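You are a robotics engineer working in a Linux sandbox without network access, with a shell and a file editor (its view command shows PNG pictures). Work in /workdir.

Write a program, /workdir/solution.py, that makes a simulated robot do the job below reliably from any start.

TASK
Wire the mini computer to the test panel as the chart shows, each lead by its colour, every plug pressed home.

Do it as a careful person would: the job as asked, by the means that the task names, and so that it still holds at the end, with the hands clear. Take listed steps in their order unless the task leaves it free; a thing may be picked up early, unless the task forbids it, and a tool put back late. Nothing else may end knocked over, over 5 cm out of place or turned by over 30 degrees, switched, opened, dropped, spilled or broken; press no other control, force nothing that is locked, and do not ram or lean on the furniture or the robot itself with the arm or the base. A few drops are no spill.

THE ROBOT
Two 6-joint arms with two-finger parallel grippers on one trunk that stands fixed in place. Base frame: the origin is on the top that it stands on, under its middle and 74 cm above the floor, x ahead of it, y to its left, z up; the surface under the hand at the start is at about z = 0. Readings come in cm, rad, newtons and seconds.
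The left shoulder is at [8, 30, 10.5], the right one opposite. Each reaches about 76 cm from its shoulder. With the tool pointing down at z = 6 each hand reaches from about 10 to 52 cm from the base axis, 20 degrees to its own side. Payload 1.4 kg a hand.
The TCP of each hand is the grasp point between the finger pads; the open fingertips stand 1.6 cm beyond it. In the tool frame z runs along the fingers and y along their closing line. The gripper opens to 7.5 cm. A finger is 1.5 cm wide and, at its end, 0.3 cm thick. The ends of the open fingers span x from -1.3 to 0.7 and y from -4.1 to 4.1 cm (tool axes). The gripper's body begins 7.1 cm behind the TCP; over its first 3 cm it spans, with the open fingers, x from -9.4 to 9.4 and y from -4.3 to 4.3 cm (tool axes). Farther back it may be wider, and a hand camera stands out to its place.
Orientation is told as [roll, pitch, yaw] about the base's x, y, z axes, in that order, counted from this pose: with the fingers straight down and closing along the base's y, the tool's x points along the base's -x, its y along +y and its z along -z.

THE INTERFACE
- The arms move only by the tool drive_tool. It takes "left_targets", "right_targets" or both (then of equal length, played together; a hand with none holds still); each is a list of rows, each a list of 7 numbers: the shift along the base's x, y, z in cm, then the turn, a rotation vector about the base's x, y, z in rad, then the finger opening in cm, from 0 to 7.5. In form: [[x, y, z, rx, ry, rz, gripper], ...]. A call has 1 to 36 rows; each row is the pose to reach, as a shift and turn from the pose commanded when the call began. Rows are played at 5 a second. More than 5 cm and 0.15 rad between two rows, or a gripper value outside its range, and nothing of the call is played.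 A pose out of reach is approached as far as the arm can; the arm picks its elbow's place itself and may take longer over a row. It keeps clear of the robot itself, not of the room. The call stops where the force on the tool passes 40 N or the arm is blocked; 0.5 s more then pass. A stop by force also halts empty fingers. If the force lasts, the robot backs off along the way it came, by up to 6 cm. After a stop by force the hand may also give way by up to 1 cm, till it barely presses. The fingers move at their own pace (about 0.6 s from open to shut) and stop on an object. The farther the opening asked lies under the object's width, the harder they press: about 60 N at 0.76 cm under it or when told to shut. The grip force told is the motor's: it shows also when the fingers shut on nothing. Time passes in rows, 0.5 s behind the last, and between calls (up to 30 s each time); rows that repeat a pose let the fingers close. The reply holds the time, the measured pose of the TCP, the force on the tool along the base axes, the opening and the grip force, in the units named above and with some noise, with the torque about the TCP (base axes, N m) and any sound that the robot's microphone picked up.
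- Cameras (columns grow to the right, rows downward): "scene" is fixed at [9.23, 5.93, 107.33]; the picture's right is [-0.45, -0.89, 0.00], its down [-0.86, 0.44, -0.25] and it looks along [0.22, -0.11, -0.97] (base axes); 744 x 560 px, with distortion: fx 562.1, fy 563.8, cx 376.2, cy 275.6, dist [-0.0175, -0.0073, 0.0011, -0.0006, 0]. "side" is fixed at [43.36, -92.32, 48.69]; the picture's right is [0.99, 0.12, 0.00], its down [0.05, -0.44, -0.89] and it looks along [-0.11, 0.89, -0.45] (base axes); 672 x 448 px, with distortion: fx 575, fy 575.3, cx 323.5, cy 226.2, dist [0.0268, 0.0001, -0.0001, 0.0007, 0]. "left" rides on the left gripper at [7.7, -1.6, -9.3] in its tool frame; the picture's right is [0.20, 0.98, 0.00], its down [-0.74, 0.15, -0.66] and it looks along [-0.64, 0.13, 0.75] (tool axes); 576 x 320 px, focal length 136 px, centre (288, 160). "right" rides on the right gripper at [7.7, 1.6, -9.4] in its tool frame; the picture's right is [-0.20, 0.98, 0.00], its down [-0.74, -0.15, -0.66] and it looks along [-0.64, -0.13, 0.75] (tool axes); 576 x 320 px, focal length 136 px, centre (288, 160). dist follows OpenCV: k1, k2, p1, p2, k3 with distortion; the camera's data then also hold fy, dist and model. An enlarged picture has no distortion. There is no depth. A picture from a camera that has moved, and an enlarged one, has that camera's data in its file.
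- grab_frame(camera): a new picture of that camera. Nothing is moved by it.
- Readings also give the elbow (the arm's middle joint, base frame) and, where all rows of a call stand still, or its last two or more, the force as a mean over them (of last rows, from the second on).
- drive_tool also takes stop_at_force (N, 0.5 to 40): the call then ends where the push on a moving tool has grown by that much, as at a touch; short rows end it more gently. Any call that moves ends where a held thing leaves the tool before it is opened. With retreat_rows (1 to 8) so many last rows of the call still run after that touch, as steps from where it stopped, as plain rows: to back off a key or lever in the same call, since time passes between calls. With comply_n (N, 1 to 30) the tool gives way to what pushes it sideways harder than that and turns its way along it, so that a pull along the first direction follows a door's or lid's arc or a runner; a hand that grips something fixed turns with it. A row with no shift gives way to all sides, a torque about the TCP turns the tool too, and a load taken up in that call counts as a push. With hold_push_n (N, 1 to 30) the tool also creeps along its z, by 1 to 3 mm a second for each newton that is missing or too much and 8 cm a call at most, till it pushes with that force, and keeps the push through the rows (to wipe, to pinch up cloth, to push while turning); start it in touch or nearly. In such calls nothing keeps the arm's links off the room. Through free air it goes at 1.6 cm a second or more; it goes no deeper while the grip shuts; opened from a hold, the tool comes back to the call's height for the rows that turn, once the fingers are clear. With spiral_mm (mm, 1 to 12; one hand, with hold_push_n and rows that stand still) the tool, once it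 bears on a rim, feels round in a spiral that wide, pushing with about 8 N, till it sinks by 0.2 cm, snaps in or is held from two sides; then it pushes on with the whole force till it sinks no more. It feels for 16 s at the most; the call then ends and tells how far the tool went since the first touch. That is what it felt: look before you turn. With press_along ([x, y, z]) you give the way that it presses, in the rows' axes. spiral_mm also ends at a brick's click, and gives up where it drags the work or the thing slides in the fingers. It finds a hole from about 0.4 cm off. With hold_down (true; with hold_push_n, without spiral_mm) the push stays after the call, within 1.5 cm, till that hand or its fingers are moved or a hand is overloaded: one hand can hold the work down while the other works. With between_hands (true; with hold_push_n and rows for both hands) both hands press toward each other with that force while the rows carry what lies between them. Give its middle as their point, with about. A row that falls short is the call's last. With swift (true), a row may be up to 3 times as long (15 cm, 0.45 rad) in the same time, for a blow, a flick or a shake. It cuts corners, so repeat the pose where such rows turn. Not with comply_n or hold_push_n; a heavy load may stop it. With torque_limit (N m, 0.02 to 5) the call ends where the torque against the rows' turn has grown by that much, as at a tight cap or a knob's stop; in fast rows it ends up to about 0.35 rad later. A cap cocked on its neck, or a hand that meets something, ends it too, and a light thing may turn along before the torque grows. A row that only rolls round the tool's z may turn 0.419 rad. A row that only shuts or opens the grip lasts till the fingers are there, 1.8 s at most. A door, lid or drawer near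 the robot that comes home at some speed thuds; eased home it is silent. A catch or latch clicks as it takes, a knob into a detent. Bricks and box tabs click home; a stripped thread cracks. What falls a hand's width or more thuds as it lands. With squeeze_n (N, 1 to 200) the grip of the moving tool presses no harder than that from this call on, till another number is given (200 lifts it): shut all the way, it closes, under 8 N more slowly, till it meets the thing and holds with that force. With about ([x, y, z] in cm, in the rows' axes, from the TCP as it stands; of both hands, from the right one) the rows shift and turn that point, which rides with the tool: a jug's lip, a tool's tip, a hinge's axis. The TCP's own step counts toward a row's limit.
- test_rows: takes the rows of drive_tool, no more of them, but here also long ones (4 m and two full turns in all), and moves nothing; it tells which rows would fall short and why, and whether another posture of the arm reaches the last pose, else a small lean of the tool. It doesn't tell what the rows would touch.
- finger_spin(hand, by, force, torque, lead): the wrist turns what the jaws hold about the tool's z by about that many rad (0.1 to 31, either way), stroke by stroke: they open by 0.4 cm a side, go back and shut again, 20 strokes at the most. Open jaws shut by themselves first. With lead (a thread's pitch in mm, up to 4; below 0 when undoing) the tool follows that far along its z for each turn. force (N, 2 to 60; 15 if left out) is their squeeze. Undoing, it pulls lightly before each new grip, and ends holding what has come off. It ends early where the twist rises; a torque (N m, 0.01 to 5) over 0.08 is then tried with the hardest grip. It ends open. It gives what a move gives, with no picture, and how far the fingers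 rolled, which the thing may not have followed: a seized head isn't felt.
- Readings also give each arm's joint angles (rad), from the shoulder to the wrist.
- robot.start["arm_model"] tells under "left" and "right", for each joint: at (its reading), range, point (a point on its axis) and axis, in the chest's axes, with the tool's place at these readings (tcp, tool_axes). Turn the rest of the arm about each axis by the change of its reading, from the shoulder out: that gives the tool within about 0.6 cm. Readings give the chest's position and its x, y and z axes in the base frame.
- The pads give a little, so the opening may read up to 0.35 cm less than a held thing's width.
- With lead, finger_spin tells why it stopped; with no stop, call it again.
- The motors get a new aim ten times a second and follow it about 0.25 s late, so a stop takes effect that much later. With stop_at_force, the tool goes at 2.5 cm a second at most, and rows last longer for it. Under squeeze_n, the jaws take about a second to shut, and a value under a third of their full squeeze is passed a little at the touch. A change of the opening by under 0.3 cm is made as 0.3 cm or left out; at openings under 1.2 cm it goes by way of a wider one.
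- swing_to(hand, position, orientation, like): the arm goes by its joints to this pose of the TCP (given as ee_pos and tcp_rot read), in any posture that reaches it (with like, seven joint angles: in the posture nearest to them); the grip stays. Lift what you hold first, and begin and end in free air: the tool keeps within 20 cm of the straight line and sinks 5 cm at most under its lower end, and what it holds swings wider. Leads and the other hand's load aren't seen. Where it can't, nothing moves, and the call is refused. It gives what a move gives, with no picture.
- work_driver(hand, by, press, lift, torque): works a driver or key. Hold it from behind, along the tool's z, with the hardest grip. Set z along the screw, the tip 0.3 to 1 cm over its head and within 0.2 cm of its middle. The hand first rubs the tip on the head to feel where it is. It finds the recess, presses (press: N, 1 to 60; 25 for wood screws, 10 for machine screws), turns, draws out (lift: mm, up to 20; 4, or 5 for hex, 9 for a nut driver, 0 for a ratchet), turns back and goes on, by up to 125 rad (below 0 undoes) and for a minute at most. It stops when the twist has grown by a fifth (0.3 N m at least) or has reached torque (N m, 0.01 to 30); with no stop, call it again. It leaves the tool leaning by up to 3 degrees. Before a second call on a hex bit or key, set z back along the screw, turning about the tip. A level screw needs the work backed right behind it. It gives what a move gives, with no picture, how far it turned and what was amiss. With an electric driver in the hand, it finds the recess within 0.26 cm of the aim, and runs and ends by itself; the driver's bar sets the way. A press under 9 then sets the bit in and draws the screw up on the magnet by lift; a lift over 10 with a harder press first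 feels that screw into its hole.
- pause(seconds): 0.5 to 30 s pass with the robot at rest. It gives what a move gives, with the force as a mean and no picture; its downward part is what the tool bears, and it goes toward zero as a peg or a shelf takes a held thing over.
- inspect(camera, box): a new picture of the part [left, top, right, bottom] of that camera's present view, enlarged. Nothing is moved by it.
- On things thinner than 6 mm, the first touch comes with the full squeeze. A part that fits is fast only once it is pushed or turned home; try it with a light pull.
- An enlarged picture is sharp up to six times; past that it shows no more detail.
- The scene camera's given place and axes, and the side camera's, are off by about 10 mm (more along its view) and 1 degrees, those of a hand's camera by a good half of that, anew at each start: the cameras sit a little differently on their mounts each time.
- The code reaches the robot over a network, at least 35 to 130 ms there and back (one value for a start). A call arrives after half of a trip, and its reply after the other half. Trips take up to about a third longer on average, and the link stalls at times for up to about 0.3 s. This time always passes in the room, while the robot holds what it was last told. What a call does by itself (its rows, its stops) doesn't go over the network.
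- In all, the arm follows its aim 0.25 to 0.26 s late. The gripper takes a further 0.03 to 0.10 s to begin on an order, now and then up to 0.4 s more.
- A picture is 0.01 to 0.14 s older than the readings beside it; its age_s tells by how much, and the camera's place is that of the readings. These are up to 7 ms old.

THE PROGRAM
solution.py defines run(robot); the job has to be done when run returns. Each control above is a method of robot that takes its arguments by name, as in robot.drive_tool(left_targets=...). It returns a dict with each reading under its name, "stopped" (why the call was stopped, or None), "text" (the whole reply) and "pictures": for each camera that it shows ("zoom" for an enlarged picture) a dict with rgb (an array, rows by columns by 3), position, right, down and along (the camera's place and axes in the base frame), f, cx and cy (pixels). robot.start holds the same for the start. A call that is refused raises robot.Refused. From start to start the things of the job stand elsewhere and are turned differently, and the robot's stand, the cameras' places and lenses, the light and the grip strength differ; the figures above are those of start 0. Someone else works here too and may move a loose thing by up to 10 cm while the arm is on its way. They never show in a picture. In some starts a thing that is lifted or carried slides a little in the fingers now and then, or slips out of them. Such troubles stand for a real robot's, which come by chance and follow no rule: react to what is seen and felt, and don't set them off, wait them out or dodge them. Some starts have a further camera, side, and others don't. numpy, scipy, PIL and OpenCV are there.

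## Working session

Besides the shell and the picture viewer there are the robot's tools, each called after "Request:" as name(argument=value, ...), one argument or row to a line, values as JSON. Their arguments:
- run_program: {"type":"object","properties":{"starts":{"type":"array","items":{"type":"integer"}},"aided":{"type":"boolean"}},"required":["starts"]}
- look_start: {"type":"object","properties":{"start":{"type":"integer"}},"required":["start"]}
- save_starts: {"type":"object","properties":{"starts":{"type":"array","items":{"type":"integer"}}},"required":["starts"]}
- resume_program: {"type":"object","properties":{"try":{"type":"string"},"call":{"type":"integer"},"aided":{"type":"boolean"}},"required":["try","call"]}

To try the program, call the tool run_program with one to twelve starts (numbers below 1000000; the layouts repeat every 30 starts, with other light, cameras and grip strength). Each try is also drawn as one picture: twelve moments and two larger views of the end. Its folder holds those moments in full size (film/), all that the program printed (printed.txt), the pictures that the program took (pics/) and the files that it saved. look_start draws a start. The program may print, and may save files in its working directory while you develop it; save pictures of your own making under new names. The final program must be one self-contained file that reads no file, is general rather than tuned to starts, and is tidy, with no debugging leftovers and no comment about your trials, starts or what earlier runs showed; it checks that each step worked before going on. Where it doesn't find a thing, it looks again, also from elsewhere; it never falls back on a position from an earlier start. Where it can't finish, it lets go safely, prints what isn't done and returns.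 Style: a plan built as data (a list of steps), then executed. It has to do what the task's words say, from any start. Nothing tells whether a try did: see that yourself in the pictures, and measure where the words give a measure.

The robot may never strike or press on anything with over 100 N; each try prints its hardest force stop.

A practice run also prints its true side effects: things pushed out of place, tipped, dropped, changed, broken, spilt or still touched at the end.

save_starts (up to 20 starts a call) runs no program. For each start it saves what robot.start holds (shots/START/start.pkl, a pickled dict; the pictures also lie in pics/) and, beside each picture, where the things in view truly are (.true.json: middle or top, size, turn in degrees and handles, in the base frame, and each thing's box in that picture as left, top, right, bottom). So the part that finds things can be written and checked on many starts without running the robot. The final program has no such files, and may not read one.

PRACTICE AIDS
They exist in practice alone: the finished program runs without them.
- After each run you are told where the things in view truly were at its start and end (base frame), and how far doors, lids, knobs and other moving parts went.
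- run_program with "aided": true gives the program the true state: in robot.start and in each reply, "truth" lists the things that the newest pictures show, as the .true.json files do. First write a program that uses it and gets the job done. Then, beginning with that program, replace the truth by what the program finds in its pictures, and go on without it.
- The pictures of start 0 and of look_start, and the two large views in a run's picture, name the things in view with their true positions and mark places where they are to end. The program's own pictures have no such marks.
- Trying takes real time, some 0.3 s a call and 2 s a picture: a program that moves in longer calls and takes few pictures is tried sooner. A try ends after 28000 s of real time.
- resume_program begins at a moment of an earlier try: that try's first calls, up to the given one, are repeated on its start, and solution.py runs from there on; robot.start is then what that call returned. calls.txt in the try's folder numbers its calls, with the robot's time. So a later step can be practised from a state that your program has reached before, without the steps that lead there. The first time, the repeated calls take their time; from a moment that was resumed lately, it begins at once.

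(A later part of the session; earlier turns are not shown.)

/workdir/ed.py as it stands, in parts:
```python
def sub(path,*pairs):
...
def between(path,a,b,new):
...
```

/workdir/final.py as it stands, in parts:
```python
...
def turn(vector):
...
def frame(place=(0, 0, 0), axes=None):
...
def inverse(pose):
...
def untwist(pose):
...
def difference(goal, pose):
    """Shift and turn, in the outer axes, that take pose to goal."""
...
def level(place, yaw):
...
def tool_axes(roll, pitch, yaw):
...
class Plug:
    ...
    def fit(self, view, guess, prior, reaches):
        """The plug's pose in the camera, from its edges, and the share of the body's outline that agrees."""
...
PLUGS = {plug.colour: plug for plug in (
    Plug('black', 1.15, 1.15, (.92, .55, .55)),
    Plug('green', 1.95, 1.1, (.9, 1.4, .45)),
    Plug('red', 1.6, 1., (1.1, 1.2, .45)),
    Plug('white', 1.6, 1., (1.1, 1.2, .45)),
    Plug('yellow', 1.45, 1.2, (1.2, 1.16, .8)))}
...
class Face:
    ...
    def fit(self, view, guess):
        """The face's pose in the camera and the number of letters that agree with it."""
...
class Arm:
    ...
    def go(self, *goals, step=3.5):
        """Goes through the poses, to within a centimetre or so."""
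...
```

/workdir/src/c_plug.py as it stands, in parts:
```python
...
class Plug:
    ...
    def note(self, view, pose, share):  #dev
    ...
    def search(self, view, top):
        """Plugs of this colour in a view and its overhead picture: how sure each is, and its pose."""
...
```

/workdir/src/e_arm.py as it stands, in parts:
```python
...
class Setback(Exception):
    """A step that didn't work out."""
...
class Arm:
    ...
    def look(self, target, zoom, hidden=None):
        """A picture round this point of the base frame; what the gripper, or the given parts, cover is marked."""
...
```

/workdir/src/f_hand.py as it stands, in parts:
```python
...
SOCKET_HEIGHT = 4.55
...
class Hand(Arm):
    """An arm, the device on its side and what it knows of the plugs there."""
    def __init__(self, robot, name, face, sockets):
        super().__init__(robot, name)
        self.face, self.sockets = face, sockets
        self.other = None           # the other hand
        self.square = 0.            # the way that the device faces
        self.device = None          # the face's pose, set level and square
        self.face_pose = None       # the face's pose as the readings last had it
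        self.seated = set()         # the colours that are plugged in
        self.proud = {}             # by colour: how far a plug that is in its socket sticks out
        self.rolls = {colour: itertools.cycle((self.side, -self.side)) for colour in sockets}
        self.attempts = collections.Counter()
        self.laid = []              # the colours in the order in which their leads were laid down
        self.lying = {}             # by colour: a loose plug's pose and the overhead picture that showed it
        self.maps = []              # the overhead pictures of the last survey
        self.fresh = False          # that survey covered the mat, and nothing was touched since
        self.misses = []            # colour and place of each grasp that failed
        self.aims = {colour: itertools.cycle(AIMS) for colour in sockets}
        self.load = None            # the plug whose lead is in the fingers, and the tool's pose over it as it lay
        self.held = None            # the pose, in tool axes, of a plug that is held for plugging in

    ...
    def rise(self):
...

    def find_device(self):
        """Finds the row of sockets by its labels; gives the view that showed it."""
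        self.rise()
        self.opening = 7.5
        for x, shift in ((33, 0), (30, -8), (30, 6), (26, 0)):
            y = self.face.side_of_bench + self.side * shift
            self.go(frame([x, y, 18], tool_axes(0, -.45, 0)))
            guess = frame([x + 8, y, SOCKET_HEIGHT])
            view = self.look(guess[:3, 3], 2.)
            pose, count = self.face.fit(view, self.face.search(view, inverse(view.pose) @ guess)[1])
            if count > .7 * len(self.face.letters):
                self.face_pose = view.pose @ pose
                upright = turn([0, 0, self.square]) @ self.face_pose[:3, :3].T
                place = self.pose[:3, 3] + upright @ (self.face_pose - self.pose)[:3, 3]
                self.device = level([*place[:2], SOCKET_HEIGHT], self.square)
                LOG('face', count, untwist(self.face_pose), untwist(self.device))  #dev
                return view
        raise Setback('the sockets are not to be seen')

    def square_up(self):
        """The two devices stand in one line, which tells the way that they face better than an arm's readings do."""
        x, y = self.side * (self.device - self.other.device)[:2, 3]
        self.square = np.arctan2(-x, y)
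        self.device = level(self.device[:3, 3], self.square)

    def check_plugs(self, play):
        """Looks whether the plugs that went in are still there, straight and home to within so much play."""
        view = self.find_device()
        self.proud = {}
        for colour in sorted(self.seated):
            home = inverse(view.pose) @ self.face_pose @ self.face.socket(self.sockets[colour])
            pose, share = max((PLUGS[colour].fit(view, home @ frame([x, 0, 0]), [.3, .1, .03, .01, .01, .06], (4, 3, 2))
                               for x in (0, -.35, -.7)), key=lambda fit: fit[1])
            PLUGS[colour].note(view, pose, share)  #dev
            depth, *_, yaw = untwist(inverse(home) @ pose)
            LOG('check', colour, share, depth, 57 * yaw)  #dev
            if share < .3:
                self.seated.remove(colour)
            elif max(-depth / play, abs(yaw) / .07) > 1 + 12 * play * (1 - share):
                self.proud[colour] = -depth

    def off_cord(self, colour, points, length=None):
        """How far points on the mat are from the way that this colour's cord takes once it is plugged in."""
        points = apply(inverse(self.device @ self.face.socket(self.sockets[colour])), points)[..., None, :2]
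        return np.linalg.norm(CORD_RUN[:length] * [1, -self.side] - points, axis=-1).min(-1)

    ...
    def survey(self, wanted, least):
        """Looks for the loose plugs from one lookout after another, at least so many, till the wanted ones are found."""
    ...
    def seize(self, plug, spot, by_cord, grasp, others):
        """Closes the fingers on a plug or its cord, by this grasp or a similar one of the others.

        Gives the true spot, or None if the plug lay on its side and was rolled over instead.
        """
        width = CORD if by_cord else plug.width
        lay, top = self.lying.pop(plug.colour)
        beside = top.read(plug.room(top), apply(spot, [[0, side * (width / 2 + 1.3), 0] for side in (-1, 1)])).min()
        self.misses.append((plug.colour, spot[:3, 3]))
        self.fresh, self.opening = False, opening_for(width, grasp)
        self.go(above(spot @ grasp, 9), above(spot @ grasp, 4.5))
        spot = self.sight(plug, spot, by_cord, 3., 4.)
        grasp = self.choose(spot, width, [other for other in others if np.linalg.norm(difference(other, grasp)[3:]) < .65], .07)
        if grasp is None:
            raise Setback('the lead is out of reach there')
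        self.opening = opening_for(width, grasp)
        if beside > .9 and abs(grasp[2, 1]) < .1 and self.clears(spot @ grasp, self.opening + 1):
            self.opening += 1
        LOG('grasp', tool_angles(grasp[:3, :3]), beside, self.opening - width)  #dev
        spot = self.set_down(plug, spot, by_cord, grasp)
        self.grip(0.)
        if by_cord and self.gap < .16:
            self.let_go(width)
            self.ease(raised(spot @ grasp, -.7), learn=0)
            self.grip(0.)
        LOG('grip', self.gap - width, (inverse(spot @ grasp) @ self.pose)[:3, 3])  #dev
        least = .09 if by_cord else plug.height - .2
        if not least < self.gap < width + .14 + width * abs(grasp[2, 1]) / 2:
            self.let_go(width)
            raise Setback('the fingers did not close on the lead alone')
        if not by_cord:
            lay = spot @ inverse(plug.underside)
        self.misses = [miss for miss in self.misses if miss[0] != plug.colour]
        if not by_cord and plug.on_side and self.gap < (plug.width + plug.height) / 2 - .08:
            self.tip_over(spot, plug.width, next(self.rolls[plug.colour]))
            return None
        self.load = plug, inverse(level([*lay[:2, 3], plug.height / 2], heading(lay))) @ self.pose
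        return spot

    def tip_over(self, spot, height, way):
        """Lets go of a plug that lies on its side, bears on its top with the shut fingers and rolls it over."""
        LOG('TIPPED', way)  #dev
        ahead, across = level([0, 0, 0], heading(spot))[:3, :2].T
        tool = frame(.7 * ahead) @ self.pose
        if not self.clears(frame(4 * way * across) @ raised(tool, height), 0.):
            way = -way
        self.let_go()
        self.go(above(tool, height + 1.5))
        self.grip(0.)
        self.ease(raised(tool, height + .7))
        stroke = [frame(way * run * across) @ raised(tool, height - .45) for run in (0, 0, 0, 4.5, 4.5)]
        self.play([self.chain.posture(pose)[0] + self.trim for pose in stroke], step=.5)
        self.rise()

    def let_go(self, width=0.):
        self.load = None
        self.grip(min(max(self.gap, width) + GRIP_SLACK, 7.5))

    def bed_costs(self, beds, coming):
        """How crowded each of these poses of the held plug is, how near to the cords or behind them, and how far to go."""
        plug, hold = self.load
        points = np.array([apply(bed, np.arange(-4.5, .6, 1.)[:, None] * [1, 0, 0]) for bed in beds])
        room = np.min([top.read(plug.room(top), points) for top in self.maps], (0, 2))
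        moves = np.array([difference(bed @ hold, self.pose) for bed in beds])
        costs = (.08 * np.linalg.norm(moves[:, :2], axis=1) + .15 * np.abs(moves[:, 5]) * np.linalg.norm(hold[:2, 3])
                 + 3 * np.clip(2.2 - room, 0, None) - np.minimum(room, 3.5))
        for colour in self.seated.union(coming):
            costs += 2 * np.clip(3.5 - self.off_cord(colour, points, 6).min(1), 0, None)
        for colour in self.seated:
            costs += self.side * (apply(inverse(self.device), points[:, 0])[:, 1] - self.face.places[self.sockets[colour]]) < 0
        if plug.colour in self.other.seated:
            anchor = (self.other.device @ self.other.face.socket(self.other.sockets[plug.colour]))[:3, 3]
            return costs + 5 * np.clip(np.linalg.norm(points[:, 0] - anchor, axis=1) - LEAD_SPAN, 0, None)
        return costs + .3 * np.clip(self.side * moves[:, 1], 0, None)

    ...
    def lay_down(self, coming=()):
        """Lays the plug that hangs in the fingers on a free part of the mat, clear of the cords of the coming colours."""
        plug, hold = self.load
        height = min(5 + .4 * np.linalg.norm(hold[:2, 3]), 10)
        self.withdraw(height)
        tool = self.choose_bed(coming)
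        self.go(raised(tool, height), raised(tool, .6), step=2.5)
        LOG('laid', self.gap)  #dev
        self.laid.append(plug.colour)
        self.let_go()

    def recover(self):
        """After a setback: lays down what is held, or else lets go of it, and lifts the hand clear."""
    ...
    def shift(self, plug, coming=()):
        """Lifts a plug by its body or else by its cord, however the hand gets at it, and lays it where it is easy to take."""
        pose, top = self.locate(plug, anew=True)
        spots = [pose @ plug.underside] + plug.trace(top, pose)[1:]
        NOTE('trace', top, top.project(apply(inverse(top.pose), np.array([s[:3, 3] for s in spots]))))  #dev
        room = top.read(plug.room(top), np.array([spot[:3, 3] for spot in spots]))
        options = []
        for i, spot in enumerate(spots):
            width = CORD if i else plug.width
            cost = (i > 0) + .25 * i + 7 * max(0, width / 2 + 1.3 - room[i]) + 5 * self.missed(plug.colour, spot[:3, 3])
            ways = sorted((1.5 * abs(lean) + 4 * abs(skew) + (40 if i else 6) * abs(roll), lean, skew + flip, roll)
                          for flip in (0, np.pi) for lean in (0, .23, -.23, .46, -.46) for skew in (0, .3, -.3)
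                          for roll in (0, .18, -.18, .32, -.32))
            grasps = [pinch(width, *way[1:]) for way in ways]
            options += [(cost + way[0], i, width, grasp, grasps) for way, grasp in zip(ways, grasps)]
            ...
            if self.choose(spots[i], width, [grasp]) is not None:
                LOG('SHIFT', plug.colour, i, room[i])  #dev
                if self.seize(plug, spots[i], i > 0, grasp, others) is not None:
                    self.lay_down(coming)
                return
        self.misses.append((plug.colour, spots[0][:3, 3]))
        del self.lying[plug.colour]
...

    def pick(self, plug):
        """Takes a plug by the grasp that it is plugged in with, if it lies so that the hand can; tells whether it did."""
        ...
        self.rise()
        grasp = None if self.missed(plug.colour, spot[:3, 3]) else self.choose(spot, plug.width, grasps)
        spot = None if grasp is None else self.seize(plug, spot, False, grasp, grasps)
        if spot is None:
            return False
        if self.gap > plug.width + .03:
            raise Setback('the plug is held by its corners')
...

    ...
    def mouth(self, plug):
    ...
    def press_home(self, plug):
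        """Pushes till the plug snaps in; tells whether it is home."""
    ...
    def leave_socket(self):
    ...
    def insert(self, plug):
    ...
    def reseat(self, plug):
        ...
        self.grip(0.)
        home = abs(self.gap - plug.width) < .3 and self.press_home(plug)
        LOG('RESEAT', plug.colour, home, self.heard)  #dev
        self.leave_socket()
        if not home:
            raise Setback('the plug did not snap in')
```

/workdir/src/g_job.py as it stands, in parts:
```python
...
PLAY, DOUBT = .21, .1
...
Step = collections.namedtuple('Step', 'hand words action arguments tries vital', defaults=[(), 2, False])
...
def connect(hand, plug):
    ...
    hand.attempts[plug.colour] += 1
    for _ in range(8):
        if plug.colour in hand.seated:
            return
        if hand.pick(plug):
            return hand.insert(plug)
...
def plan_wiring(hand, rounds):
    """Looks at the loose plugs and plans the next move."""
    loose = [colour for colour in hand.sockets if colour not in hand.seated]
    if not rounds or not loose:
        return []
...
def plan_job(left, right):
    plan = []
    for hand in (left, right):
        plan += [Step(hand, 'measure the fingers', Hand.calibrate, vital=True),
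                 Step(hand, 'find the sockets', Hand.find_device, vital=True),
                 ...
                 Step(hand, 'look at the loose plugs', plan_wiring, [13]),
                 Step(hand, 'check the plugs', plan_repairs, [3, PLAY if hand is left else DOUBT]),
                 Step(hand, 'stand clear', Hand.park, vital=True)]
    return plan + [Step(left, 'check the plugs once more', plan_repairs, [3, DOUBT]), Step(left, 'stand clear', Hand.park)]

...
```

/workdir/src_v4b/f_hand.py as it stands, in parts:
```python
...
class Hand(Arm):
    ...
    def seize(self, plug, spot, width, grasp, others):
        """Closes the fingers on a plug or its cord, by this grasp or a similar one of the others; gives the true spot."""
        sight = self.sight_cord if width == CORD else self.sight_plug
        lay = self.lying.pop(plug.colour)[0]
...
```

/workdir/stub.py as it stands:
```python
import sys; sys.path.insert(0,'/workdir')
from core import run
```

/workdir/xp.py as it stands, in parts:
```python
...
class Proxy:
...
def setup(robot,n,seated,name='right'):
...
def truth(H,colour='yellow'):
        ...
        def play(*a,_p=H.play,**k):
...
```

View /workdir/start0/pics/000_scene.png

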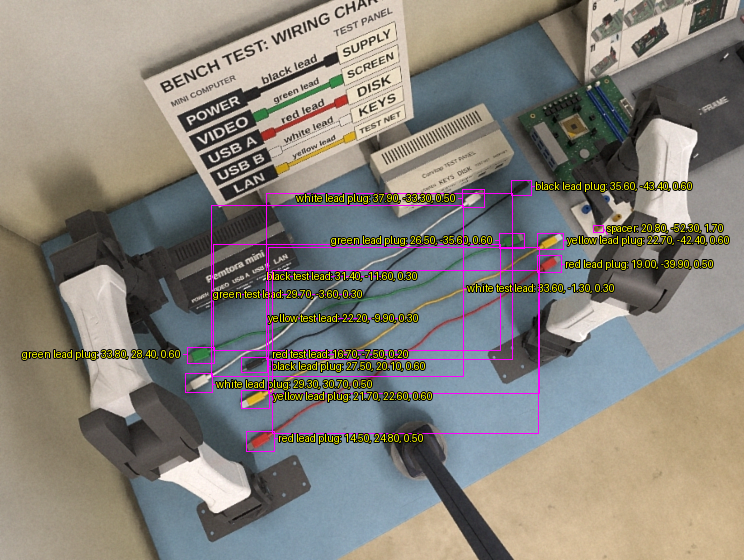

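```bash
cd /workdir && cat devlog.py xp.py sm.py ed.py; ls; ls runs 2>/dev/null | tail -30
```

```text
import numpy as np, cv2, os, pickle, time
np.set_printoptions(precision=2,suppress=True,linewidth=220)
S=dict(n=0,k=0,on=False,out=None,notes=[])
def begin():
    S.update(on=True,out=open('out.txt','w'),n=0,k=0); os.makedirs('notes',exist_ok=True); os.makedirs('keep',exist_ok=True)
T0=time.time()
def CLOCK(): return '%.0f/%.0f'%(time.time()-T0,time.process_time())
def LOG(*a):
    if S['out']: print(*[round(float(x),3) if isinstance(x,(float,np.floating)) else x for x in a],file=S['out'],flush=True)
def NOTE(tag,view,px):
    im=view.rgb[...,::-1].clip(0,255).astype(np.uint8).copy()
    for p in px:
        if 0<=p[0]<view.width-1 and 0<=p[1]<view.height-1: im[int(round(p[1])),int(round(p[0]))]=(255,0,255)
    cv2.putText(im,'%d %s'%(S['n'],tag),(3,14),0,.5,(0,255,255),1)
    if S['on']: cv2.imwrite('notes/%03d.jpg'%S['n'],im,[1,92]); LOG('  note',S['n'],tag,'keep',S['k']-1)
    else: S['notes'].append(im)
    S['n']+=1
def KEEP(arm,view):
    if not S['on']: return
    r={k:v for k,v in arm.reply.items() if k not in('pictures','arm_model')}
    pickle.dump(dict(jpg=cv2.imencode('.png',view.rgb.astype(np.uint8))[1],focal=view.focal,centre=view.centre,pose=view.pose,mat=view.mat,hidden=cv2.imencode('.png',view.hidden.astype(np.uint8))[1],name=arm.name,in_camera=arm.in_camera,tool=arm.pose,gap=arm.gap,reply=r),open('keep/%03d.pkl'%S['k'],'wb')); S['k']+=1
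def TRUTH(arm,colour=None): return [t for t in arm.reply.get('truth',[]) if 'plug' in t['name'] and (colour is None or colour in t['name'])]
def load(run,k):
    import core,glob
    d=pickle.load(open(glob.glob(f'/workdir/runs/{run}*')[0]+'/keep/%03d.pkl'%k,'rb'))
    v=core.View(cv2.imdecode(d['jpg'],1),d['focal'],d['centre'],d['pose'],d['mat']); v.hidden=cv2.imdecode(d['hidden'],0).astype(np.float32); v.d=d
    return v
import sys,pickle; sys.path.insert(0,'/workdir')
from core import *
class Proxy:
    def __init__(s,robot,n):
        s.r=robot; st=pickle.load(open(f'/workdir/shots/{n}/start.pkl','rb'))
        s.start0=st; s.start=st
    def __getattr__(s,k): return getattr(s.r,k)
def setup(robot,n,seated,name='right'):
    begin()
    P=Proxy(robot,n)
    hands=[Hand(P,nm,face,{c:s[e] for c,s in CHART.items()}) for e,(nm,face) in enumerate([('left',COMPUTER),('right',PANEL)])]
    hands[0].other,hands[1].other=hands[::-1]
    r=robot.pause(seconds=.5)
    for h in hands: h.take(r); h.aim=h.pose; h.adrift=True
    H=hands[name=='right']
    H.go(raised(H.pose,.1))
    H.calibrate(); H.find_device()
    H.other.device=frame([0,-H.side*45,0])@H.device
    if name=='right': H.other.seated=set(CHART)
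    H.seated=set(seated)
    return H
def truth(H,colour='yellow'):
    r=H.robot.grab_frame(camera='scene')
    for t in r.get('truth') or []:
        if t['name']==colour+' lead plug' and t['centre'][1]*H.side>0: LOG('TRUTH',t)
def snap(H,words,zoom=4.):
    v=H.look(apply(H.pose,[0,0,1]),zoom); NOTE(words,v,[])
def watch(robot,hands,colours=('yellow',),camera='scene'):
    last=[None]
    def tr():
        r=robot.grab_frame(camera=camera)
        s=' '.join('%s%s y%d t%s'%(t['name'][0],t['centre'],t['yaw'],t.get('tilt')) for t in r.get('truth') or [] if t['name'].endswith('lead plug') and t['name'].split()[0] in colours)
        if s!=last[0]: LOG('TRUTH',s)
        last[0]=s
    for H in hands:
        def play(*a,_p=H.play,**k):
            out=_p(*a,**k); tr(); return out
        H.play=play
    return tr
import sys,re,glob
run=glob.glob('/workdir/runs/'+sys.argv[1]+'*')[0]
lo=float(sys.argv[2]) if len(sys.argv)>2 else 0; hi=float(sys.argv[3]) if len(sys.argv)>3 else 1e9
last='';t=0;col=None;out=[];note=0
for l in open(run+'/out.txt'):
    l=re.sub(r' +',' ',l.strip()); w=l.split()
    if not w: continue
    if w[0]=='play': t=float(w[4]); continue
    if w[0]=='note': note=w[1]; continue
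    s=None
    if w[0]=='STEP':
        m=re.search(r'(black|green|red|white|yellow)',l)
        if m: col=m[1]; s='\n%s %s %s%s:'%(int(t),w[1][0].upper(),col,{'plug':'','make':'(room)','press':'(reseat)'}[w[2]])+(lambda m:' %s%s%s'%m.groups() if m else '')(re.search(col+r' (\S+) (\(.*?\)) (\S+)',last))
    elif w[0]=='survey':
        last=l; m=re.search(str(col)+r' (\S+) (\(.*?\)) (\S+)',l); s='S%s'%w[1]+(' %s%s%s'%m.groups() if m else '')
        if out and out[-1].startswith('S') and out[-1][1].isdigit(): out.pop()
    elif w[0]=='SHIFT': s='SHIFT i%s r%.1f n%s'%(w[2],float(w[3]),note)
    elif w[0]=='grip': s='grip %s n%s'%(w[1],note)
    elif w[0]=='bed': n=re.findall(r'-?\d+\.?\d*',l); s='bed(%.0f %.0f)%.0f c%.1f%s'%(float(n[0]),float(n[1]),float(n[3]),float(n[4]),' ROLL'+n[5] if len(n)>5 and float(n[5]) else '') if n else 'bed none'
    elif w[0]=='SETBACK': s='!! '+l[8:60]+' n%s'%note
    elif w[0]=='STOP' and 'blocked;' not in l: s='STOP '+('unreach' if w[1]=='t:' else l[16:75])
    elif w[0]=='DONE': s='DONE'
    elif w[0] in('HIGH','felt','RESEAT','TIPPED','FLAT'): s=l
    elif w[0]=='check' and (float(w[2])<.5 or abs(float(w[3]))>.16 or abs(float(w[4]))>4): s=l
    if s and lo<=t<=hi: out.append(s)
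print(' | '.join(out).replace('| \n','\n'))
def sub(path,*pairs):
    path='/workdir/src/'+path; s=open(path).read()
    for a,b in pairs:
        assert s.count(a)==1,(path,a,s.count(a))
        s=s.replace(a,b)
    open(path,'w').write(s)
def between(path,a,b,new):
    path='/workdir/src/'+path; s=open(path).read(); i=s.index(a); j=s.index(b,i); open(path,'w').write(s[:i]+new+s[j:])
__pycache__
an1.py
build.py
core.py
dbundle.py
dev.py
devlog.py
dmodel.py
ed.py
face_left.pkl
face_right.pkl
final.py
fing.pkl
fmodel.py
lay.py
ld.py
lg.sh
lk.py
lying.pkl
mont.py
nt.sh
pics
pmodel.py
pmodel2.py
reach.py
runs
seg.sh
shots
sm.py
sm.sh
solution.py
src
src_v1
src_v2
src_v3
src_v4
src_v4b
src_v5
start0
stub.py
t1.py
t10.py
t11.py
t12.py
t13.py
t14.py
t15.py
t16.py
t17.py
t18.py
t19.py
t2.py
t20.py
t21.py
t22.py
t23.py
t3.py
t4.py
t5.py
t6.py
t7.py
t8.py
t9.py
v
vis.py
xp.py
025_start21
026_start21
026_start24
027_start24
027_start26
028_start24
029_start15
029_start17
029_start19
029_start22
029_start70
029_start72
029_start74
029_start76
030_start28
030_start51
030_start54
030_start56
030_start60
030_start62
030_start63
030_start65
030_start66
030_start68
030_start71
030_start73
032_start62
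033_start62
034_start62
035_start62
```

```bash
cd /workdir && python3 - <<'E'
import glob,re,numpy as np
np.set_printoptions(precision=2,suppress=True,linewidth=200)
for run in sorted(glob.glob('runs/029*')+glob.glob('runs/030*')):
    F={1:[],-1:[]}
    for l in open(run+'/out.txt'):
        if l.startswith('face '):
            n=[float(x) for x in re.findall(r'-?\d+\.?\d*',l)]
            F[1 if n[2]>0 else -1].append(n)
    for s in F:
        a=np.array(F[s]); 
        print(run[5:],s,a[0,:7],' | '.join(str(np.r_[r[0],r[1:4]-a[0,1:4]]) for r in a[1:5]))
E
```

```text
029_start15 1 [21.   40.96 15.02  4.82 -0.01 -0.03  0.04] [21.   -0.17 -0.27 -0.07] | [21.   -0.04 -0.24 -0.04]
029_start15 -1 [ 33.    40.45 -30.24   4.19  -0.01  -0.    -0.01] [34.   -0.07  0.1  -0.02]
029_start17 1 [21.   41.67 15.01  5.71  0.   -0.08  0.04] [21.   -0.3  -0.09 -0.09] | [21.   -0.18 -0.18 -0.08]
029_start17 -1 [ 33.    41.25 -29.67   5.28  -0.    -0.04   0.04] [33.   -0.25 -0.4   0.02]
029_start19 1 [20.   41.73 14.87  5.68  0.01 -0.09  0.04] [21.   -0.16 -0.18 -0.04] | [21.   -0.19 -0.18 -0.07]
029_start19 -1 [ 34.    40.58 -29.84   4.3    0.01  -0.01   0.  ] [34.   -0.04  0.07  0.02]
029_start22 1 [21.   40.95 20.17  4.77  0.01 -0.03 -0.  ] [21.   -0.1  -0.13 -0.08] | [21.   -0.08 -0.13 -0.07]
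029_start22 -1 [ 34.    41.4  -25.21   5.35   0.    -0.06  -0.03] [34.   -0.06  0.14 -0.03]
029_start70 1 [21.   35.86 20.55  4.67  0.02 -0.01  0.01] [21.   -0.17 -0.11 -0.1 ] | [21.   -0.12 -0.11 -0.11]
029_start70 -1 [ 33.    36.55 -24.94   5.37   0.    -0.06  -0.01] [34.   -0.05  0.04 -0.06]
029_start72 1 [21.   40.93 14.12  5.22 -0.05 -0.04  0.03] [21.   -0.1  -0.12 -0.01] | [21.   -0.09 -0.2  -0.01]
029_start72 -1 [ 34.    40.82 -30.24   4.59   0.01  -0.03  -0.04] [34.   -0.04  0.11 -0.03]
029_start74 1 [21.   39.93 16.2   3.19  0.03  0.06 -0.01] [21.   -0.09  0.09 -0.04] | [21.   -0.13 -0.14 -0.04]
029_start74 -1 [ 34.    41.1  -29.72   5.08   0.04  -0.04  -0.03] [34.   -0.17  0.05 -0.07]
029_start76 1 [21.   40.51 14.92  4.53  0.02 -0.01 -0.05] [21.   -0.16 -0.06 -0.06] | [21.   -0.1  -0.05 -0.05]
029_start76 -1 [ 34.    40.35 -29.8    3.96   0.04   0.    -0.04] [34.   -0.01  0.16  0.  ]
030_start28 1 [21.   40.78 16.93  3.93  0.07  0.01  0.  ] [21.   -0.18 -0.18 -0.06] | [21.   -0.12 -0.13 -0.08]
030_start28 -1 [ 32.    40.64 -30.36   4.42  -0.02  -0.01   0.01] [34.   -0.01  0.09  0.01] | [33.   -0.04  0.08 -0.03]
030_start51 1 [21.   40.74 16.04  4.06  0.03 -0.    0.01] [21.   -0.09 -0.05 -0.08] | [21.   -0.06 -0.13 -0.06]
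030_start51 -1 [ 33.    40.2  -30.33   3.79  -0.     0.02  -0.03] [34.   -0.06  0.12 -0.04]
030_start54 1 [21.   40.39 15.03  4.19 -0.02  0.01  0.  ] [21.   -0.25 -0.14 -0.06] | [21.   -0.09 -0.19 -0.02] | [21.   -0.24 -0.1  -0.09]
030_start54 -1 [ 34.    40.62 -29.91   4.41   0.05  -0.02  -0.07] [34.   -0.13  0.13 -0.03] | [33.   -0.13  0.22 -0.03]
030_start56 1 [21.   35.83 13.81  5.1  -0.06 -0.04  0.01] [16.    0.7   0.07  1.18] | [16.    0.69  0.01  1.25] | [21.   -0.13 -0.09 -0.04] | [16.    0.61  0.16  1.23]
030_start56 -1 [ 34.    35.07 -30.1    3.87  -0.     0.04   0.01] [34.   -0.35 -0.12 -0.15] | [34.   -0.12  0.57 -0.14]
030_start60 1 [21.   40.81 15.8   4.23  0.02 -0.01  0.02] [21.   -0.23 -0.23 -0.02] | [21.   -0.09 -0.19 -0.03] | [21.   -0.18 -0.16 -0.03]
030_start60 -1 [ 33.    40.87 -29.35   4.65   0.05  -0.03  -0.  ] [33.   -0.07  0.03 -0.01]
030_start62 1 [21.   40.31 15.07  4.16 -0.04  0.01  0.04] [21.   -0.22 -0.23 -0.01] | [21.   -0.08 -0.25 -0.03] | [21.   -0.19 -0.21 -0.06]
030_start62 -1 [ 34.    41.36 -30.34   5.61  -0.    -0.07  -0.02] [34.    0.01  0.12 -0.02] | [34.   -0.01  0.13 -0.03] | [34.   -0.02  0.15  0.  ] | [34.   -0.02  0.11 -0.01]
030_start63 1 [21.   40.87 14.99  4.84  0.   -0.03  0.  ] [21.   -0.24 -0.14 -0.11] | [21.   -0.14 -0.11 -0.07]
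030_start63 -1 [ 34.    40.45 -30.55   4.1   -0.02   0.    -0.02] [34.   -0.18  0.03 -0.09]
030_start65 1 [21.   41.09  9.9   5.13  0.02 -0.06 -0.03] [21.   -0.2   0.02 -0.05] | [21.   -0.25 -0.07 -0.1 ]
030_start65 -1 [ 34.    40.21 -34.48   3.6    0.03   0.02   0.  ] [34.    0.03  0.09  0.02]
030_start66 1 [21.   40.3  15.75  3.96  0.    0.02  0.02] [21.   -0.17 -0.18  0.  ] | [21.   -0.09 -0.2  -0.02] | [21.   -0.14 -0.17 -0.03]
030_start66 -1 [ 34.    40.47 -29.52   4.28   0.04  -0.01  -0.02] [34.   -0.1   0.05 -0.03]
030_start68 1 [21.   35.65 20.68  4.32  0.02  0.01 -0.02] [21.   -0.16  0.02 -0.07] | [21.   -0.06 -0.12 -0.07] | [21.   -0.17  0.   -0.05]
030_start68 -1 [ 34.    35.56 -25.55   4.26  -0.03  -0.    -0.  ] [34.   -0.19  0.05 -0.11]
030_start71 1 [21.   40.14 16.24  3.53  0.03  0.04 -0.01] [21.   -0.14 -0.09 -0.02] | [21.   -0.12 -0.18 -0.06] | [21.   -0.08 -0.11 -0.02]
030_start71 -1 [ 34.    40.81 -30.8    4.7   -0.03  -0.03  -0.03] [34.   -0.02  0.07 -0.02] | [34.   -0.02  0.1  -0.01] | [34.   -0.08  0.11 -0.07]
030_start73 1 [21.   40.98 15.3   4.59  0.01 -0.02 -0.  ] [21.   -0.24 -0.06 -0.18] | [21.   -0.09 -0.15 -0.08] | [21.   -0.11  0.01 -0.09]
030_start73 -1 [ 34.    40.91 -30.23   4.94  -0.    -0.04  -0.01] [34.   -0.13  0.04 -0.08] | [34.   -0.08  0.06 -0.03]
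```

```bash
cd /workdir && cp -r src src_v6 && cat > /tmp/e.py <<'E'
from ed import *
between('f_hand.py','    def find_device(self):','    def square_up(self):','''    def face_views(self):
        """Views of the row of sockets from one place after another; each tells anew, by the labels, where the device is."""
        self.rise()
        self.opening = 7.5
        front = 33 if self.device is None else min(33, self.device[0, 3] - 7.5)
        for back, shift in ((0, 0), (3, -8), (3, 6), (6, 0)):
            x, y = front - back, self.face.side_of_bench + self.side * shift
            self.go(frame([x, y, 18], tool_axes(0, -.45, 0)))
            guess = frame([x + 8, y, SOCKET_HEIGHT])
            view = self.look(guess[:3, 3], 2.)
            pose, count = self.face.fit(view, self.face.search(view, inverse(view.pose) @ guess)[1])
            if count > .85 * len(self.face.letters):
                self.face_pose = view.pose @ pose
                upright = turn([0, 0, self.square]) @ self.face_pose[:3, :3].T
                place = self.pose[:3, 3] + upright @ (self.face_pose - self.pose)[:3, 3]
                self.device = level([*place[:2], SOCKET_HEIGHT], self.square)
                LOG('face', count, untwist(self.face_pose), untwist(self.device))  #dev
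                yield view

    def find_device(self):
        if next(self.face_views(), None) is None:
            raise Setback('the sockets are not to be seen')

''')
between('f_hand.py','    def check_plugs(self, play):','    def off_cord(','''    def seating(self, view, plug):
        """The share of a plug's outline that is seen at its socket, how far it sticks out and how it is turned."""
        home = inverse(view.pose) @ self.mouth(plug)
        pose, share = max((plug.fit(view, home @ frame([x, 0, 0]), [.3, .1, .03, .01, .01, .06], (4, 3, 2))
                           for x in (0, -.35, -.7)), key=lambda fit: fit[1])
        plug.note(view, pose, share)  #dev
        depth, *_, yaw = untwist(inverse(home) @ pose)
        LOG('check', plug.colour, share, depth, 57 * yaw)  #dev
        return share, -depth, yaw

    def check_plugs(self, play):
        """Looks whether the plugs that went in are still there, straight and home to within so much play."""
        seen = {}
        for view in self.face_views():
            for colour in sorted(self.seated):
                seen[colour] = max(seen.get(colour, ()), self.seating(view, PLUGS[colour]))
            if all(share > .3 for share, _, _ in seen.values()):
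                break
        if len(seen) < len(self.seated):
            raise Setback('the sockets are not to be seen')
        self.seated = {colour for colour in seen if seen[colour][0] > .3}
        self.proud = {colour: out for colour, (share, out, yaw) in seen.items()
                      if share > .3 and max(out / play, abs(yaw) / .07) > 1 + 12 * play * (1 - share)}

''')
between('f_hand.py','    def tip_over(','    def let_go(','')
sub('f_hand.py',
('''        self.rolls = {colour: itertools.cycle((self.side, -self.side)) for colour in sockets}
        self.attempts = collections.Counter()
        self.laid = []              # the colours in the order in which their leads were laid down
''','''        self.attempts = collections.Counter()       # by colour: how often it was set out to plug it in
        self.patience = dict.fromkeys(sockets, 16)  # by colour: how many more times its lead may be reached for
        self.laid = []              # the colours in the order in which their leads were laid down
        self.beds = []              # colour and pose of each plug as it was laid down
'''),
('''        """Closes the fingers on a plug or its cord, by this grasp or a similar one of the others.

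        Gives the true spot, or None if the plug lay on its side and was rolled over instead.
        """
''','''        """Closes the fingers on a plug or its cord, by this grasp or a similar one of the others; gives the true spot."""
'''),
('''        self.misses.append((plug.colour, spot[:3, 3]))
        self.fresh, self.opening''','''        self.misses.append((plug.colour, spot[:3, 3]))
        self.patience[plug.colour] -= 1
        self.fresh, self.opening'''),
('''        if not by_cord and plug.on_side and self.gap < (plug.width + plug.height) / 2 - .08:
            self.tip_over(spot, plug.width, next(self.rolls[plug.colour]))
            return None
''',''),
('''                if self.seize(plug, spots[i], i > 0, grasp, others) is not None:
                    self.lay_down(coming)
                return
''','''                self.seize(plug, spots[i], i > 0, grasp, others)
                return self.lay_down(coming)
'''),
('''        spot = None if grasp is None else self.seize(plug, spot, False, grasp, grasps)
        if spot is None:
            return False
''','''        if grasp is None:
            return False
        spot = self.seize(plug, spot, False, grasp, grasps)
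        if plug.on_side and self.gap < (plug.width + plug.height) / 2 - .08:
            LOG('ONSIDE')  #dev
            self.lay_down()
            return False
'''),
('''        home = abs(self.gap - plug.width) < .3 and self.press_home(plug)
        LOG('RESEAT', plug.colour, home, self.heard)  #dev
        self.leave_socket()
        if not home:
            raise Setback('the plug did not snap in')
''','''        gripped = abs(self.gap - plug.width) < .3
        if gripped:
            self.press_home(plug)
        LOG('RESEAT', plug.colour, gripped, self.heard)  #dev
        self.leave_socket()
        if not gripped:
            raise Setback('the fingers did not close on the plug')
'''),
('''        for colour in self.seated.union(coming):
''','''        for earlier in [bed for colour, bed in self.beds if colour == plug.colour]:
            costs += 2.5 * np.exp([-np.sum((difference(bed, earlier) / [6, 6, 6, 1, 1, .6]) ** 2) for bed in beds])
        for colour in self.seated.union(coming):
'''),
('''        self.laid.append(plug.colour)
''','''        self.laid.append(plug.colour)
        self.beds.append((plug.colour, tool @ inverse(hold)))
'''))
E
PYTHONPATH=. python3 /tmp/e.py && python3 build.py && sed -i "s/'TIPPED','FLAT'/'ONSIDE','FLAT'/" sm.py && cat > solution.py <<'E'
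import sys; sys.path.insert(0,'/workdir')
from xp import *
def run(robot):
    H=setup(robot,62,['black','green','white'])
    plug=PLUGS['yellow']
    truth(H)
    for k in range(7):
        try:
            H.survey(['yellow'],2)
            ok=H.pick(plug)
            LOG('PICK',ok,H.gap)
            if ok: break
            if H.fresh: H.shift(plug)
        except Setback as s:
            LOG('SETBACK',s); H.recover()
        truth(H)
E
```

```text
(no output)
```

Request:
resume_program(
  try="030_start62",
  call=410,
  aided=true,
)

```text
start 62: the program ran to its end; ended at 927 s after 137 calls; force stops 1, the hardest at 40 N; side effects: bench yellow lead b is still touched; picture: runs/036_start62/film.png
truly, at the start (base frame, cm): black test lead middle [23.0, 2.0, 0.3]; black lead plug middle [20.8, 34.2, 0.6], turned 4.0 degrees; black lead plug middle [25.3, -30.3, 0.6], turned -176.0 degrees; green test lead middle [35.0, -6.4, 0.3]; green lead plug middle [35.4, 25.1, 0.6], turned 12.0 degrees; green lead plug middle [31.6, -38.0, 0.6], turned 175.0 degrees; red test lead middle [16.3, -9.9, 0.2]; red lead plug middle [15.8, 22.6, 0.5], turned 1.0 degrees; red lead plug middle [16.9, -42.3, 0.5], turned -179.0 degrees; white test lead middle [32.1, -11.8, 0.4]; white lead plug middle [30.2, 20.6, 0.5], turned 5.0 degrees; white lead plug middle [35.5, -44.0, 0.5], turned -174.0 degrees; yellow test lead middle [34.8, 1.5, 0.3]; yellow lead plug middle [31.7, 33.6, 0.6], turned 3.0 degrees; yellow lead plug middle [35.4, -30.7, 0.6], turned 178.0 degrees; wiring chart middle [61.3, -12.8, 17.9], turned -91.0 degrees
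truly, at the end (base frame, cm): black test lead middle [26.1, 1.5, 1.7]; black lead plug middle [38.9, 23.0, 4.6], turned -90.0 degrees; black lead plug middle [38.9, -20.0, 4.5], turned -90.0 degrees; green test lead middle [26.4, -3.1, 1.6]; green lead plug middle [38.9, 19.0, 4.5], turned -90.0 degrees; green lead plug middle [38.9, -24.0, 4.5], turned -90.0 degrees; red test lead middle [22.1, -8.0, 1.0]; red lead plug middle [39.0, 14.9, 4.5], turned -89.0 degrees; red lead plug middle [16.7, -39.4, 0.5], turned 177.0 degrees; white test lead middle [27.0, -11.5, 1.6]; white lead plug middle [39.0, 11.0, 4.6], turned -89.0 degrees; white lead plug middle [39.0, -28.0, 4.6], turned -89.0 degrees; yellow test lead middle [25.8, -8.7, 1.7]; yellow lead plug middle [39.0, 7.1, 4.6], turned -91.0 degrees; yellow lead plug middle [29.5, -38.5, 1.1], turned 179.0 degrees; thumb nut middle [25.2, -52.3, 1.6], turned 180.0 degrees
```

```bash
cd /workdir && grep -E "TRUTH|PICK|ONSIDE|bed|SETBACK|SHIFT|grip|survey " runs/036_start62/out.txt | cut -c1-220
```

```text
TRUTH {'name': 'yellow lead plug', 'centre': [26.0, -38.9, 0.7], 'size': [1.4, 1.2, 5.4], 'yaw': -175.0, 'tilt': 90, 'foot_top_z': [0.0, 1.4]}
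  note 1 survey keep 3
  note 2 survey keep 4
survey 2 red 0.84 (17.0 -40.3) -90 yellow 0.72 (26.5 -39.0) -90
grip -0.3 [-0.38  0.57 -0.26]
ONSIDE
bed [ 30.7  -40.49   0.6 ] -77.349 -2.986
PICK False 2.44
TRUTH {'name': 'yellow lead plug', 'centre': [30.5, -39.5, 1.0], 'size': [1.4, 1.2, 5.4], 'yaw': 151.0, 'tilt': 81, 'foot_top_z': [-0.2, 2.3]}
  note 7 survey keep 7
  note 8 survey keep 8
survey 2 red 0.76 (17.0 -40.3) -90 yellow 0.76 (31.0 -40.5) -68
grip -0.3 [-0.57  0.47 -0.3 ]
ONSIDE
bed [ 31.09 -37.47   0.6 ] -20.054 -2.829
PICK False 2.44
TRUTH {'name': 'yellow lead plug', 'centre': [30.4, -37.0, 0.8], 'size': [1.4, 1.2, 5.4], 'yaw': -119.0, 'tilt': 90, 'foot_top_z': [0.0, 1.5]}
  note 12 survey keep 11
  note 13 survey keep 12
survey 2 red 0.81 (17.0 -40.3) -90 yellow 0.72 (31.0 -38.7) -36
grip -0.3 [ 0.05 -0.03  0.  ]
ONSIDE
bed [ 23.59 -40.45   0.6 ] -91.673 -2.144
PICK False 2.44
TRUTH {'name': 'yellow lead plug', 'centre': [23.4, -39.5, 0.7], 'size': [1.4, 1.2, 5.4], 'yaw': 97.0, 'tilt': 89, 'foot_top_z': [0.0, 1.5]}
  note 18 survey keep 15
  note 19 survey keep 16
survey 2 red 0.83 (17.0 -40.4) -90 yellow 0.71 (23.8 -40.2) -83
grip -0.3 [-0.5   0.85 -0.3 ]
ONSIDE
bed [ 31.09 -43.47   0.6 ] -20.054 -1.338
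PICK False 2.44
TRUTH {'name': 'yellow lead plug', 'centre': [31.2, -42.2, 0.7], 'size': [1.4, 1.2, 5.4], 'yaw': -128.0, 'tilt': 90, 'foot_top_z': [0.0, 1.5]}
  note 23 survey keep 19
  note 24 survey keep 20
survey 2 red 0.82 (17.0 -40.2) -90 yellow 0.74 (31.7 -43.4) -38
grip -0.33 [ 0.08 -0.12  0.04]
ONSIDE
bed [ 32.76 -37.12   0.6 ] -34.377 0.144
PICK False 2.44
TRUTH {'name': 'yellow lead plug', 'centre': [32.6, -37.1, 0.7], 'size': [1.4, 1.2, 5.4], 'yaw': -131.0, 'tilt': 90, 'foot_top_z': [0.0, 1.4]}
  note 29 survey keep 23
  note 30 survey keep 24
survey 2 red 0.80 (16.9 -40.3) -90 yellow 0.77 (33.1 -38.0) -30
grip -0.33 [-0.07  0.16 -0.01]
ONSIDE
bed [ 27.02 -42.84   0.6 ] -48.701 -0.414
PICK False 2.44
TRUTH {'name': 'yellow lead plug', 'centre': [27.2, -42.2, 0.7], 'size': [1.4, 1.2, 5.4], 'yaw': -160.0, 'tilt': 90, 'foot_top_z': [0.0, 1.4]}
  note 35 survey keep 27
  note 36 survey keep 28
survey 2 red 0.83 (17.0 -40.3) -90 yellow 0.71 (27.6 -42.5) -59
grip -0.3 [ 0.13 -0.09 -0.02]
ONSIDE
bed [ 29.59 -38.45   0.6 ] -91.673 0.26
PICK False 2.44
TRUTH {'name': 'yellow lead plug', 'centre': [29.5, -38.5, 1.1], 'size': [1.4, 1.2, 5.4], 'yaw': 179.0, 'tilt': 81, 'foot_top_z': [-0.2, 2.4]}
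```

```bash
cd /workdir && ls runs/036_start62 runs/036_start62/film | head -40; ls runs/036_start62/pics | head
```

```text
runs/036_start62:
calls.txt
film
film.png
keep
notes
out.txt
pics
printed.txt
solution.py

runs/036_start62/film:
00_730s.png
01_746s.png
02_770s.png
03_770s.png
04_797s.png
05_823s.png
06_854s.png
07_877s.png
08_901s.png
09_901s.png
10_927s.png
11_927s.png
462_zoom.json
462_zoom.png
468_zoom.json
468_zoom.png
470_zoom.json
470_zoom.png
472_zoom.json
472_zoom.png
473_scene.json
473_scene.png
```

View /workdir/runs/036_start62/film.png

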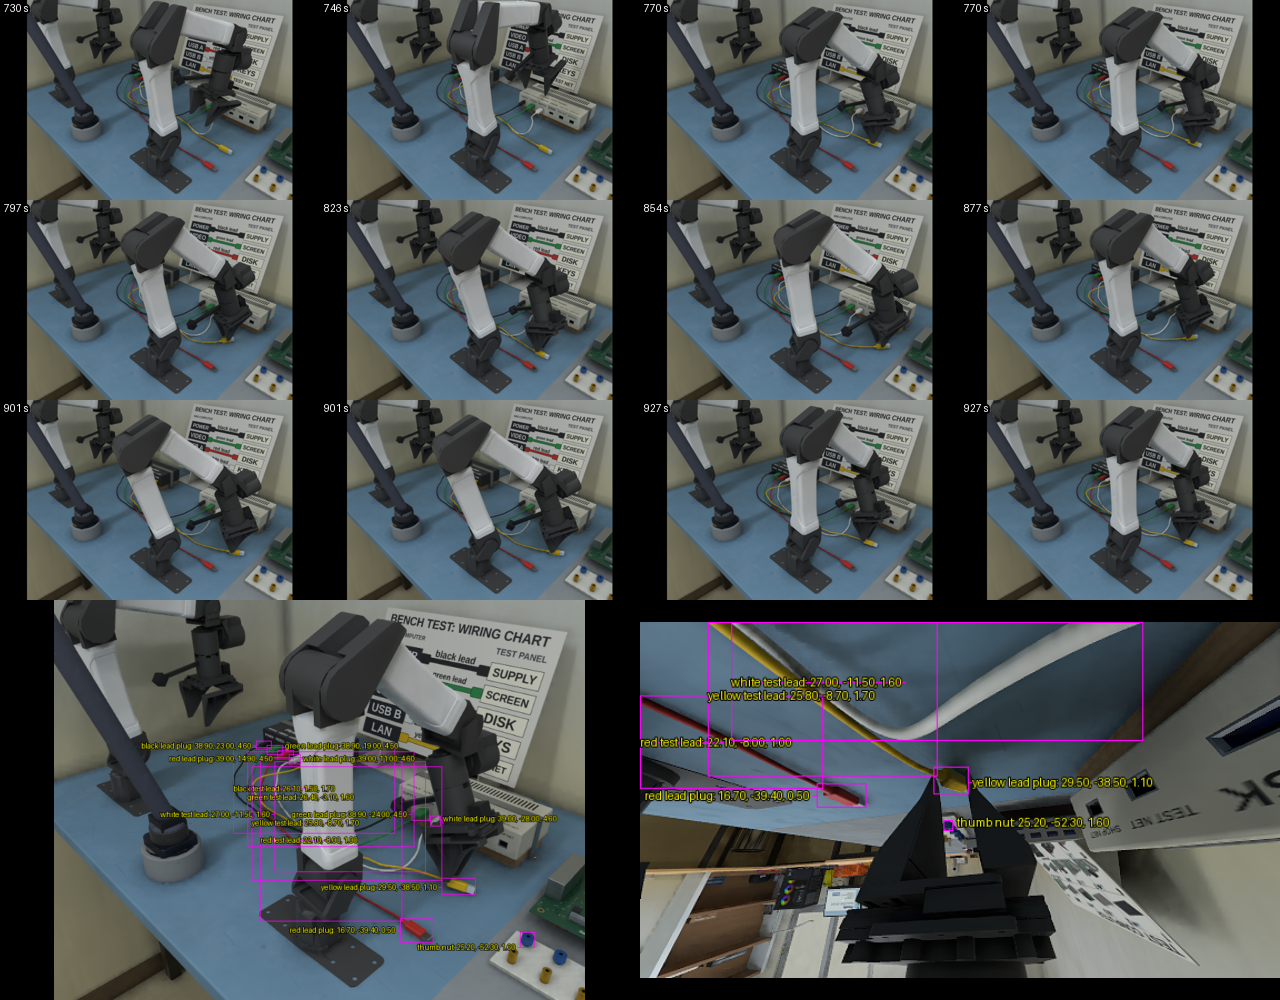

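```bash
cd /workdir && cat > /tmp/e.py <<'E'
from ed import *
sub('f_hand.py',
('''            LOG('ONSIDE')  #dev
            self.lay_down()
            return False
''','''            LOG('ONSIDE')  #dev
            self.misses.append((plug.colour, spot[:3, 3]))      # it lies on its side, and may roll when its cord is lifted
            self.let_go()
            return False
'''))
sub('g_job.py',
('''    for _ in range(8):
        if plug.colour in hand.seated:
            return
''','''    for _ in range(8):
        if plug.colour in hand.seated or hand.patience[plug.colour] <= 0:
            return
'''),
('''if colour not in hand.seated]
    if not rounds''','''if colour not in hand.seated and hand.patience[colour] > 0]
    if not rounds'''),
('''    for hand in (left, right):
        plan += [Step(hand, 'find the way''','''    for hand in (right, left):
        plan += [Step(hand, 'find the way'''),
('[3, PLAY if hand is left else DOUBT]','[3, PLAY if hand is right else DOUBT]'),
("[Step(left, 'check the plugs once more', plan_repairs, [3, DOUBT]), Step(left, 'stand clear', Hand.park)]","[Step(right, 'check the plugs once more', plan_repairs, [3, DOUBT]), Step(right, 'stand clear', Hand.park)]"))
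E
PYTHONPATH=. python3 /tmp/e.py && python3 build.py && cp stub.py solution.py
```

```text
(no output)
```

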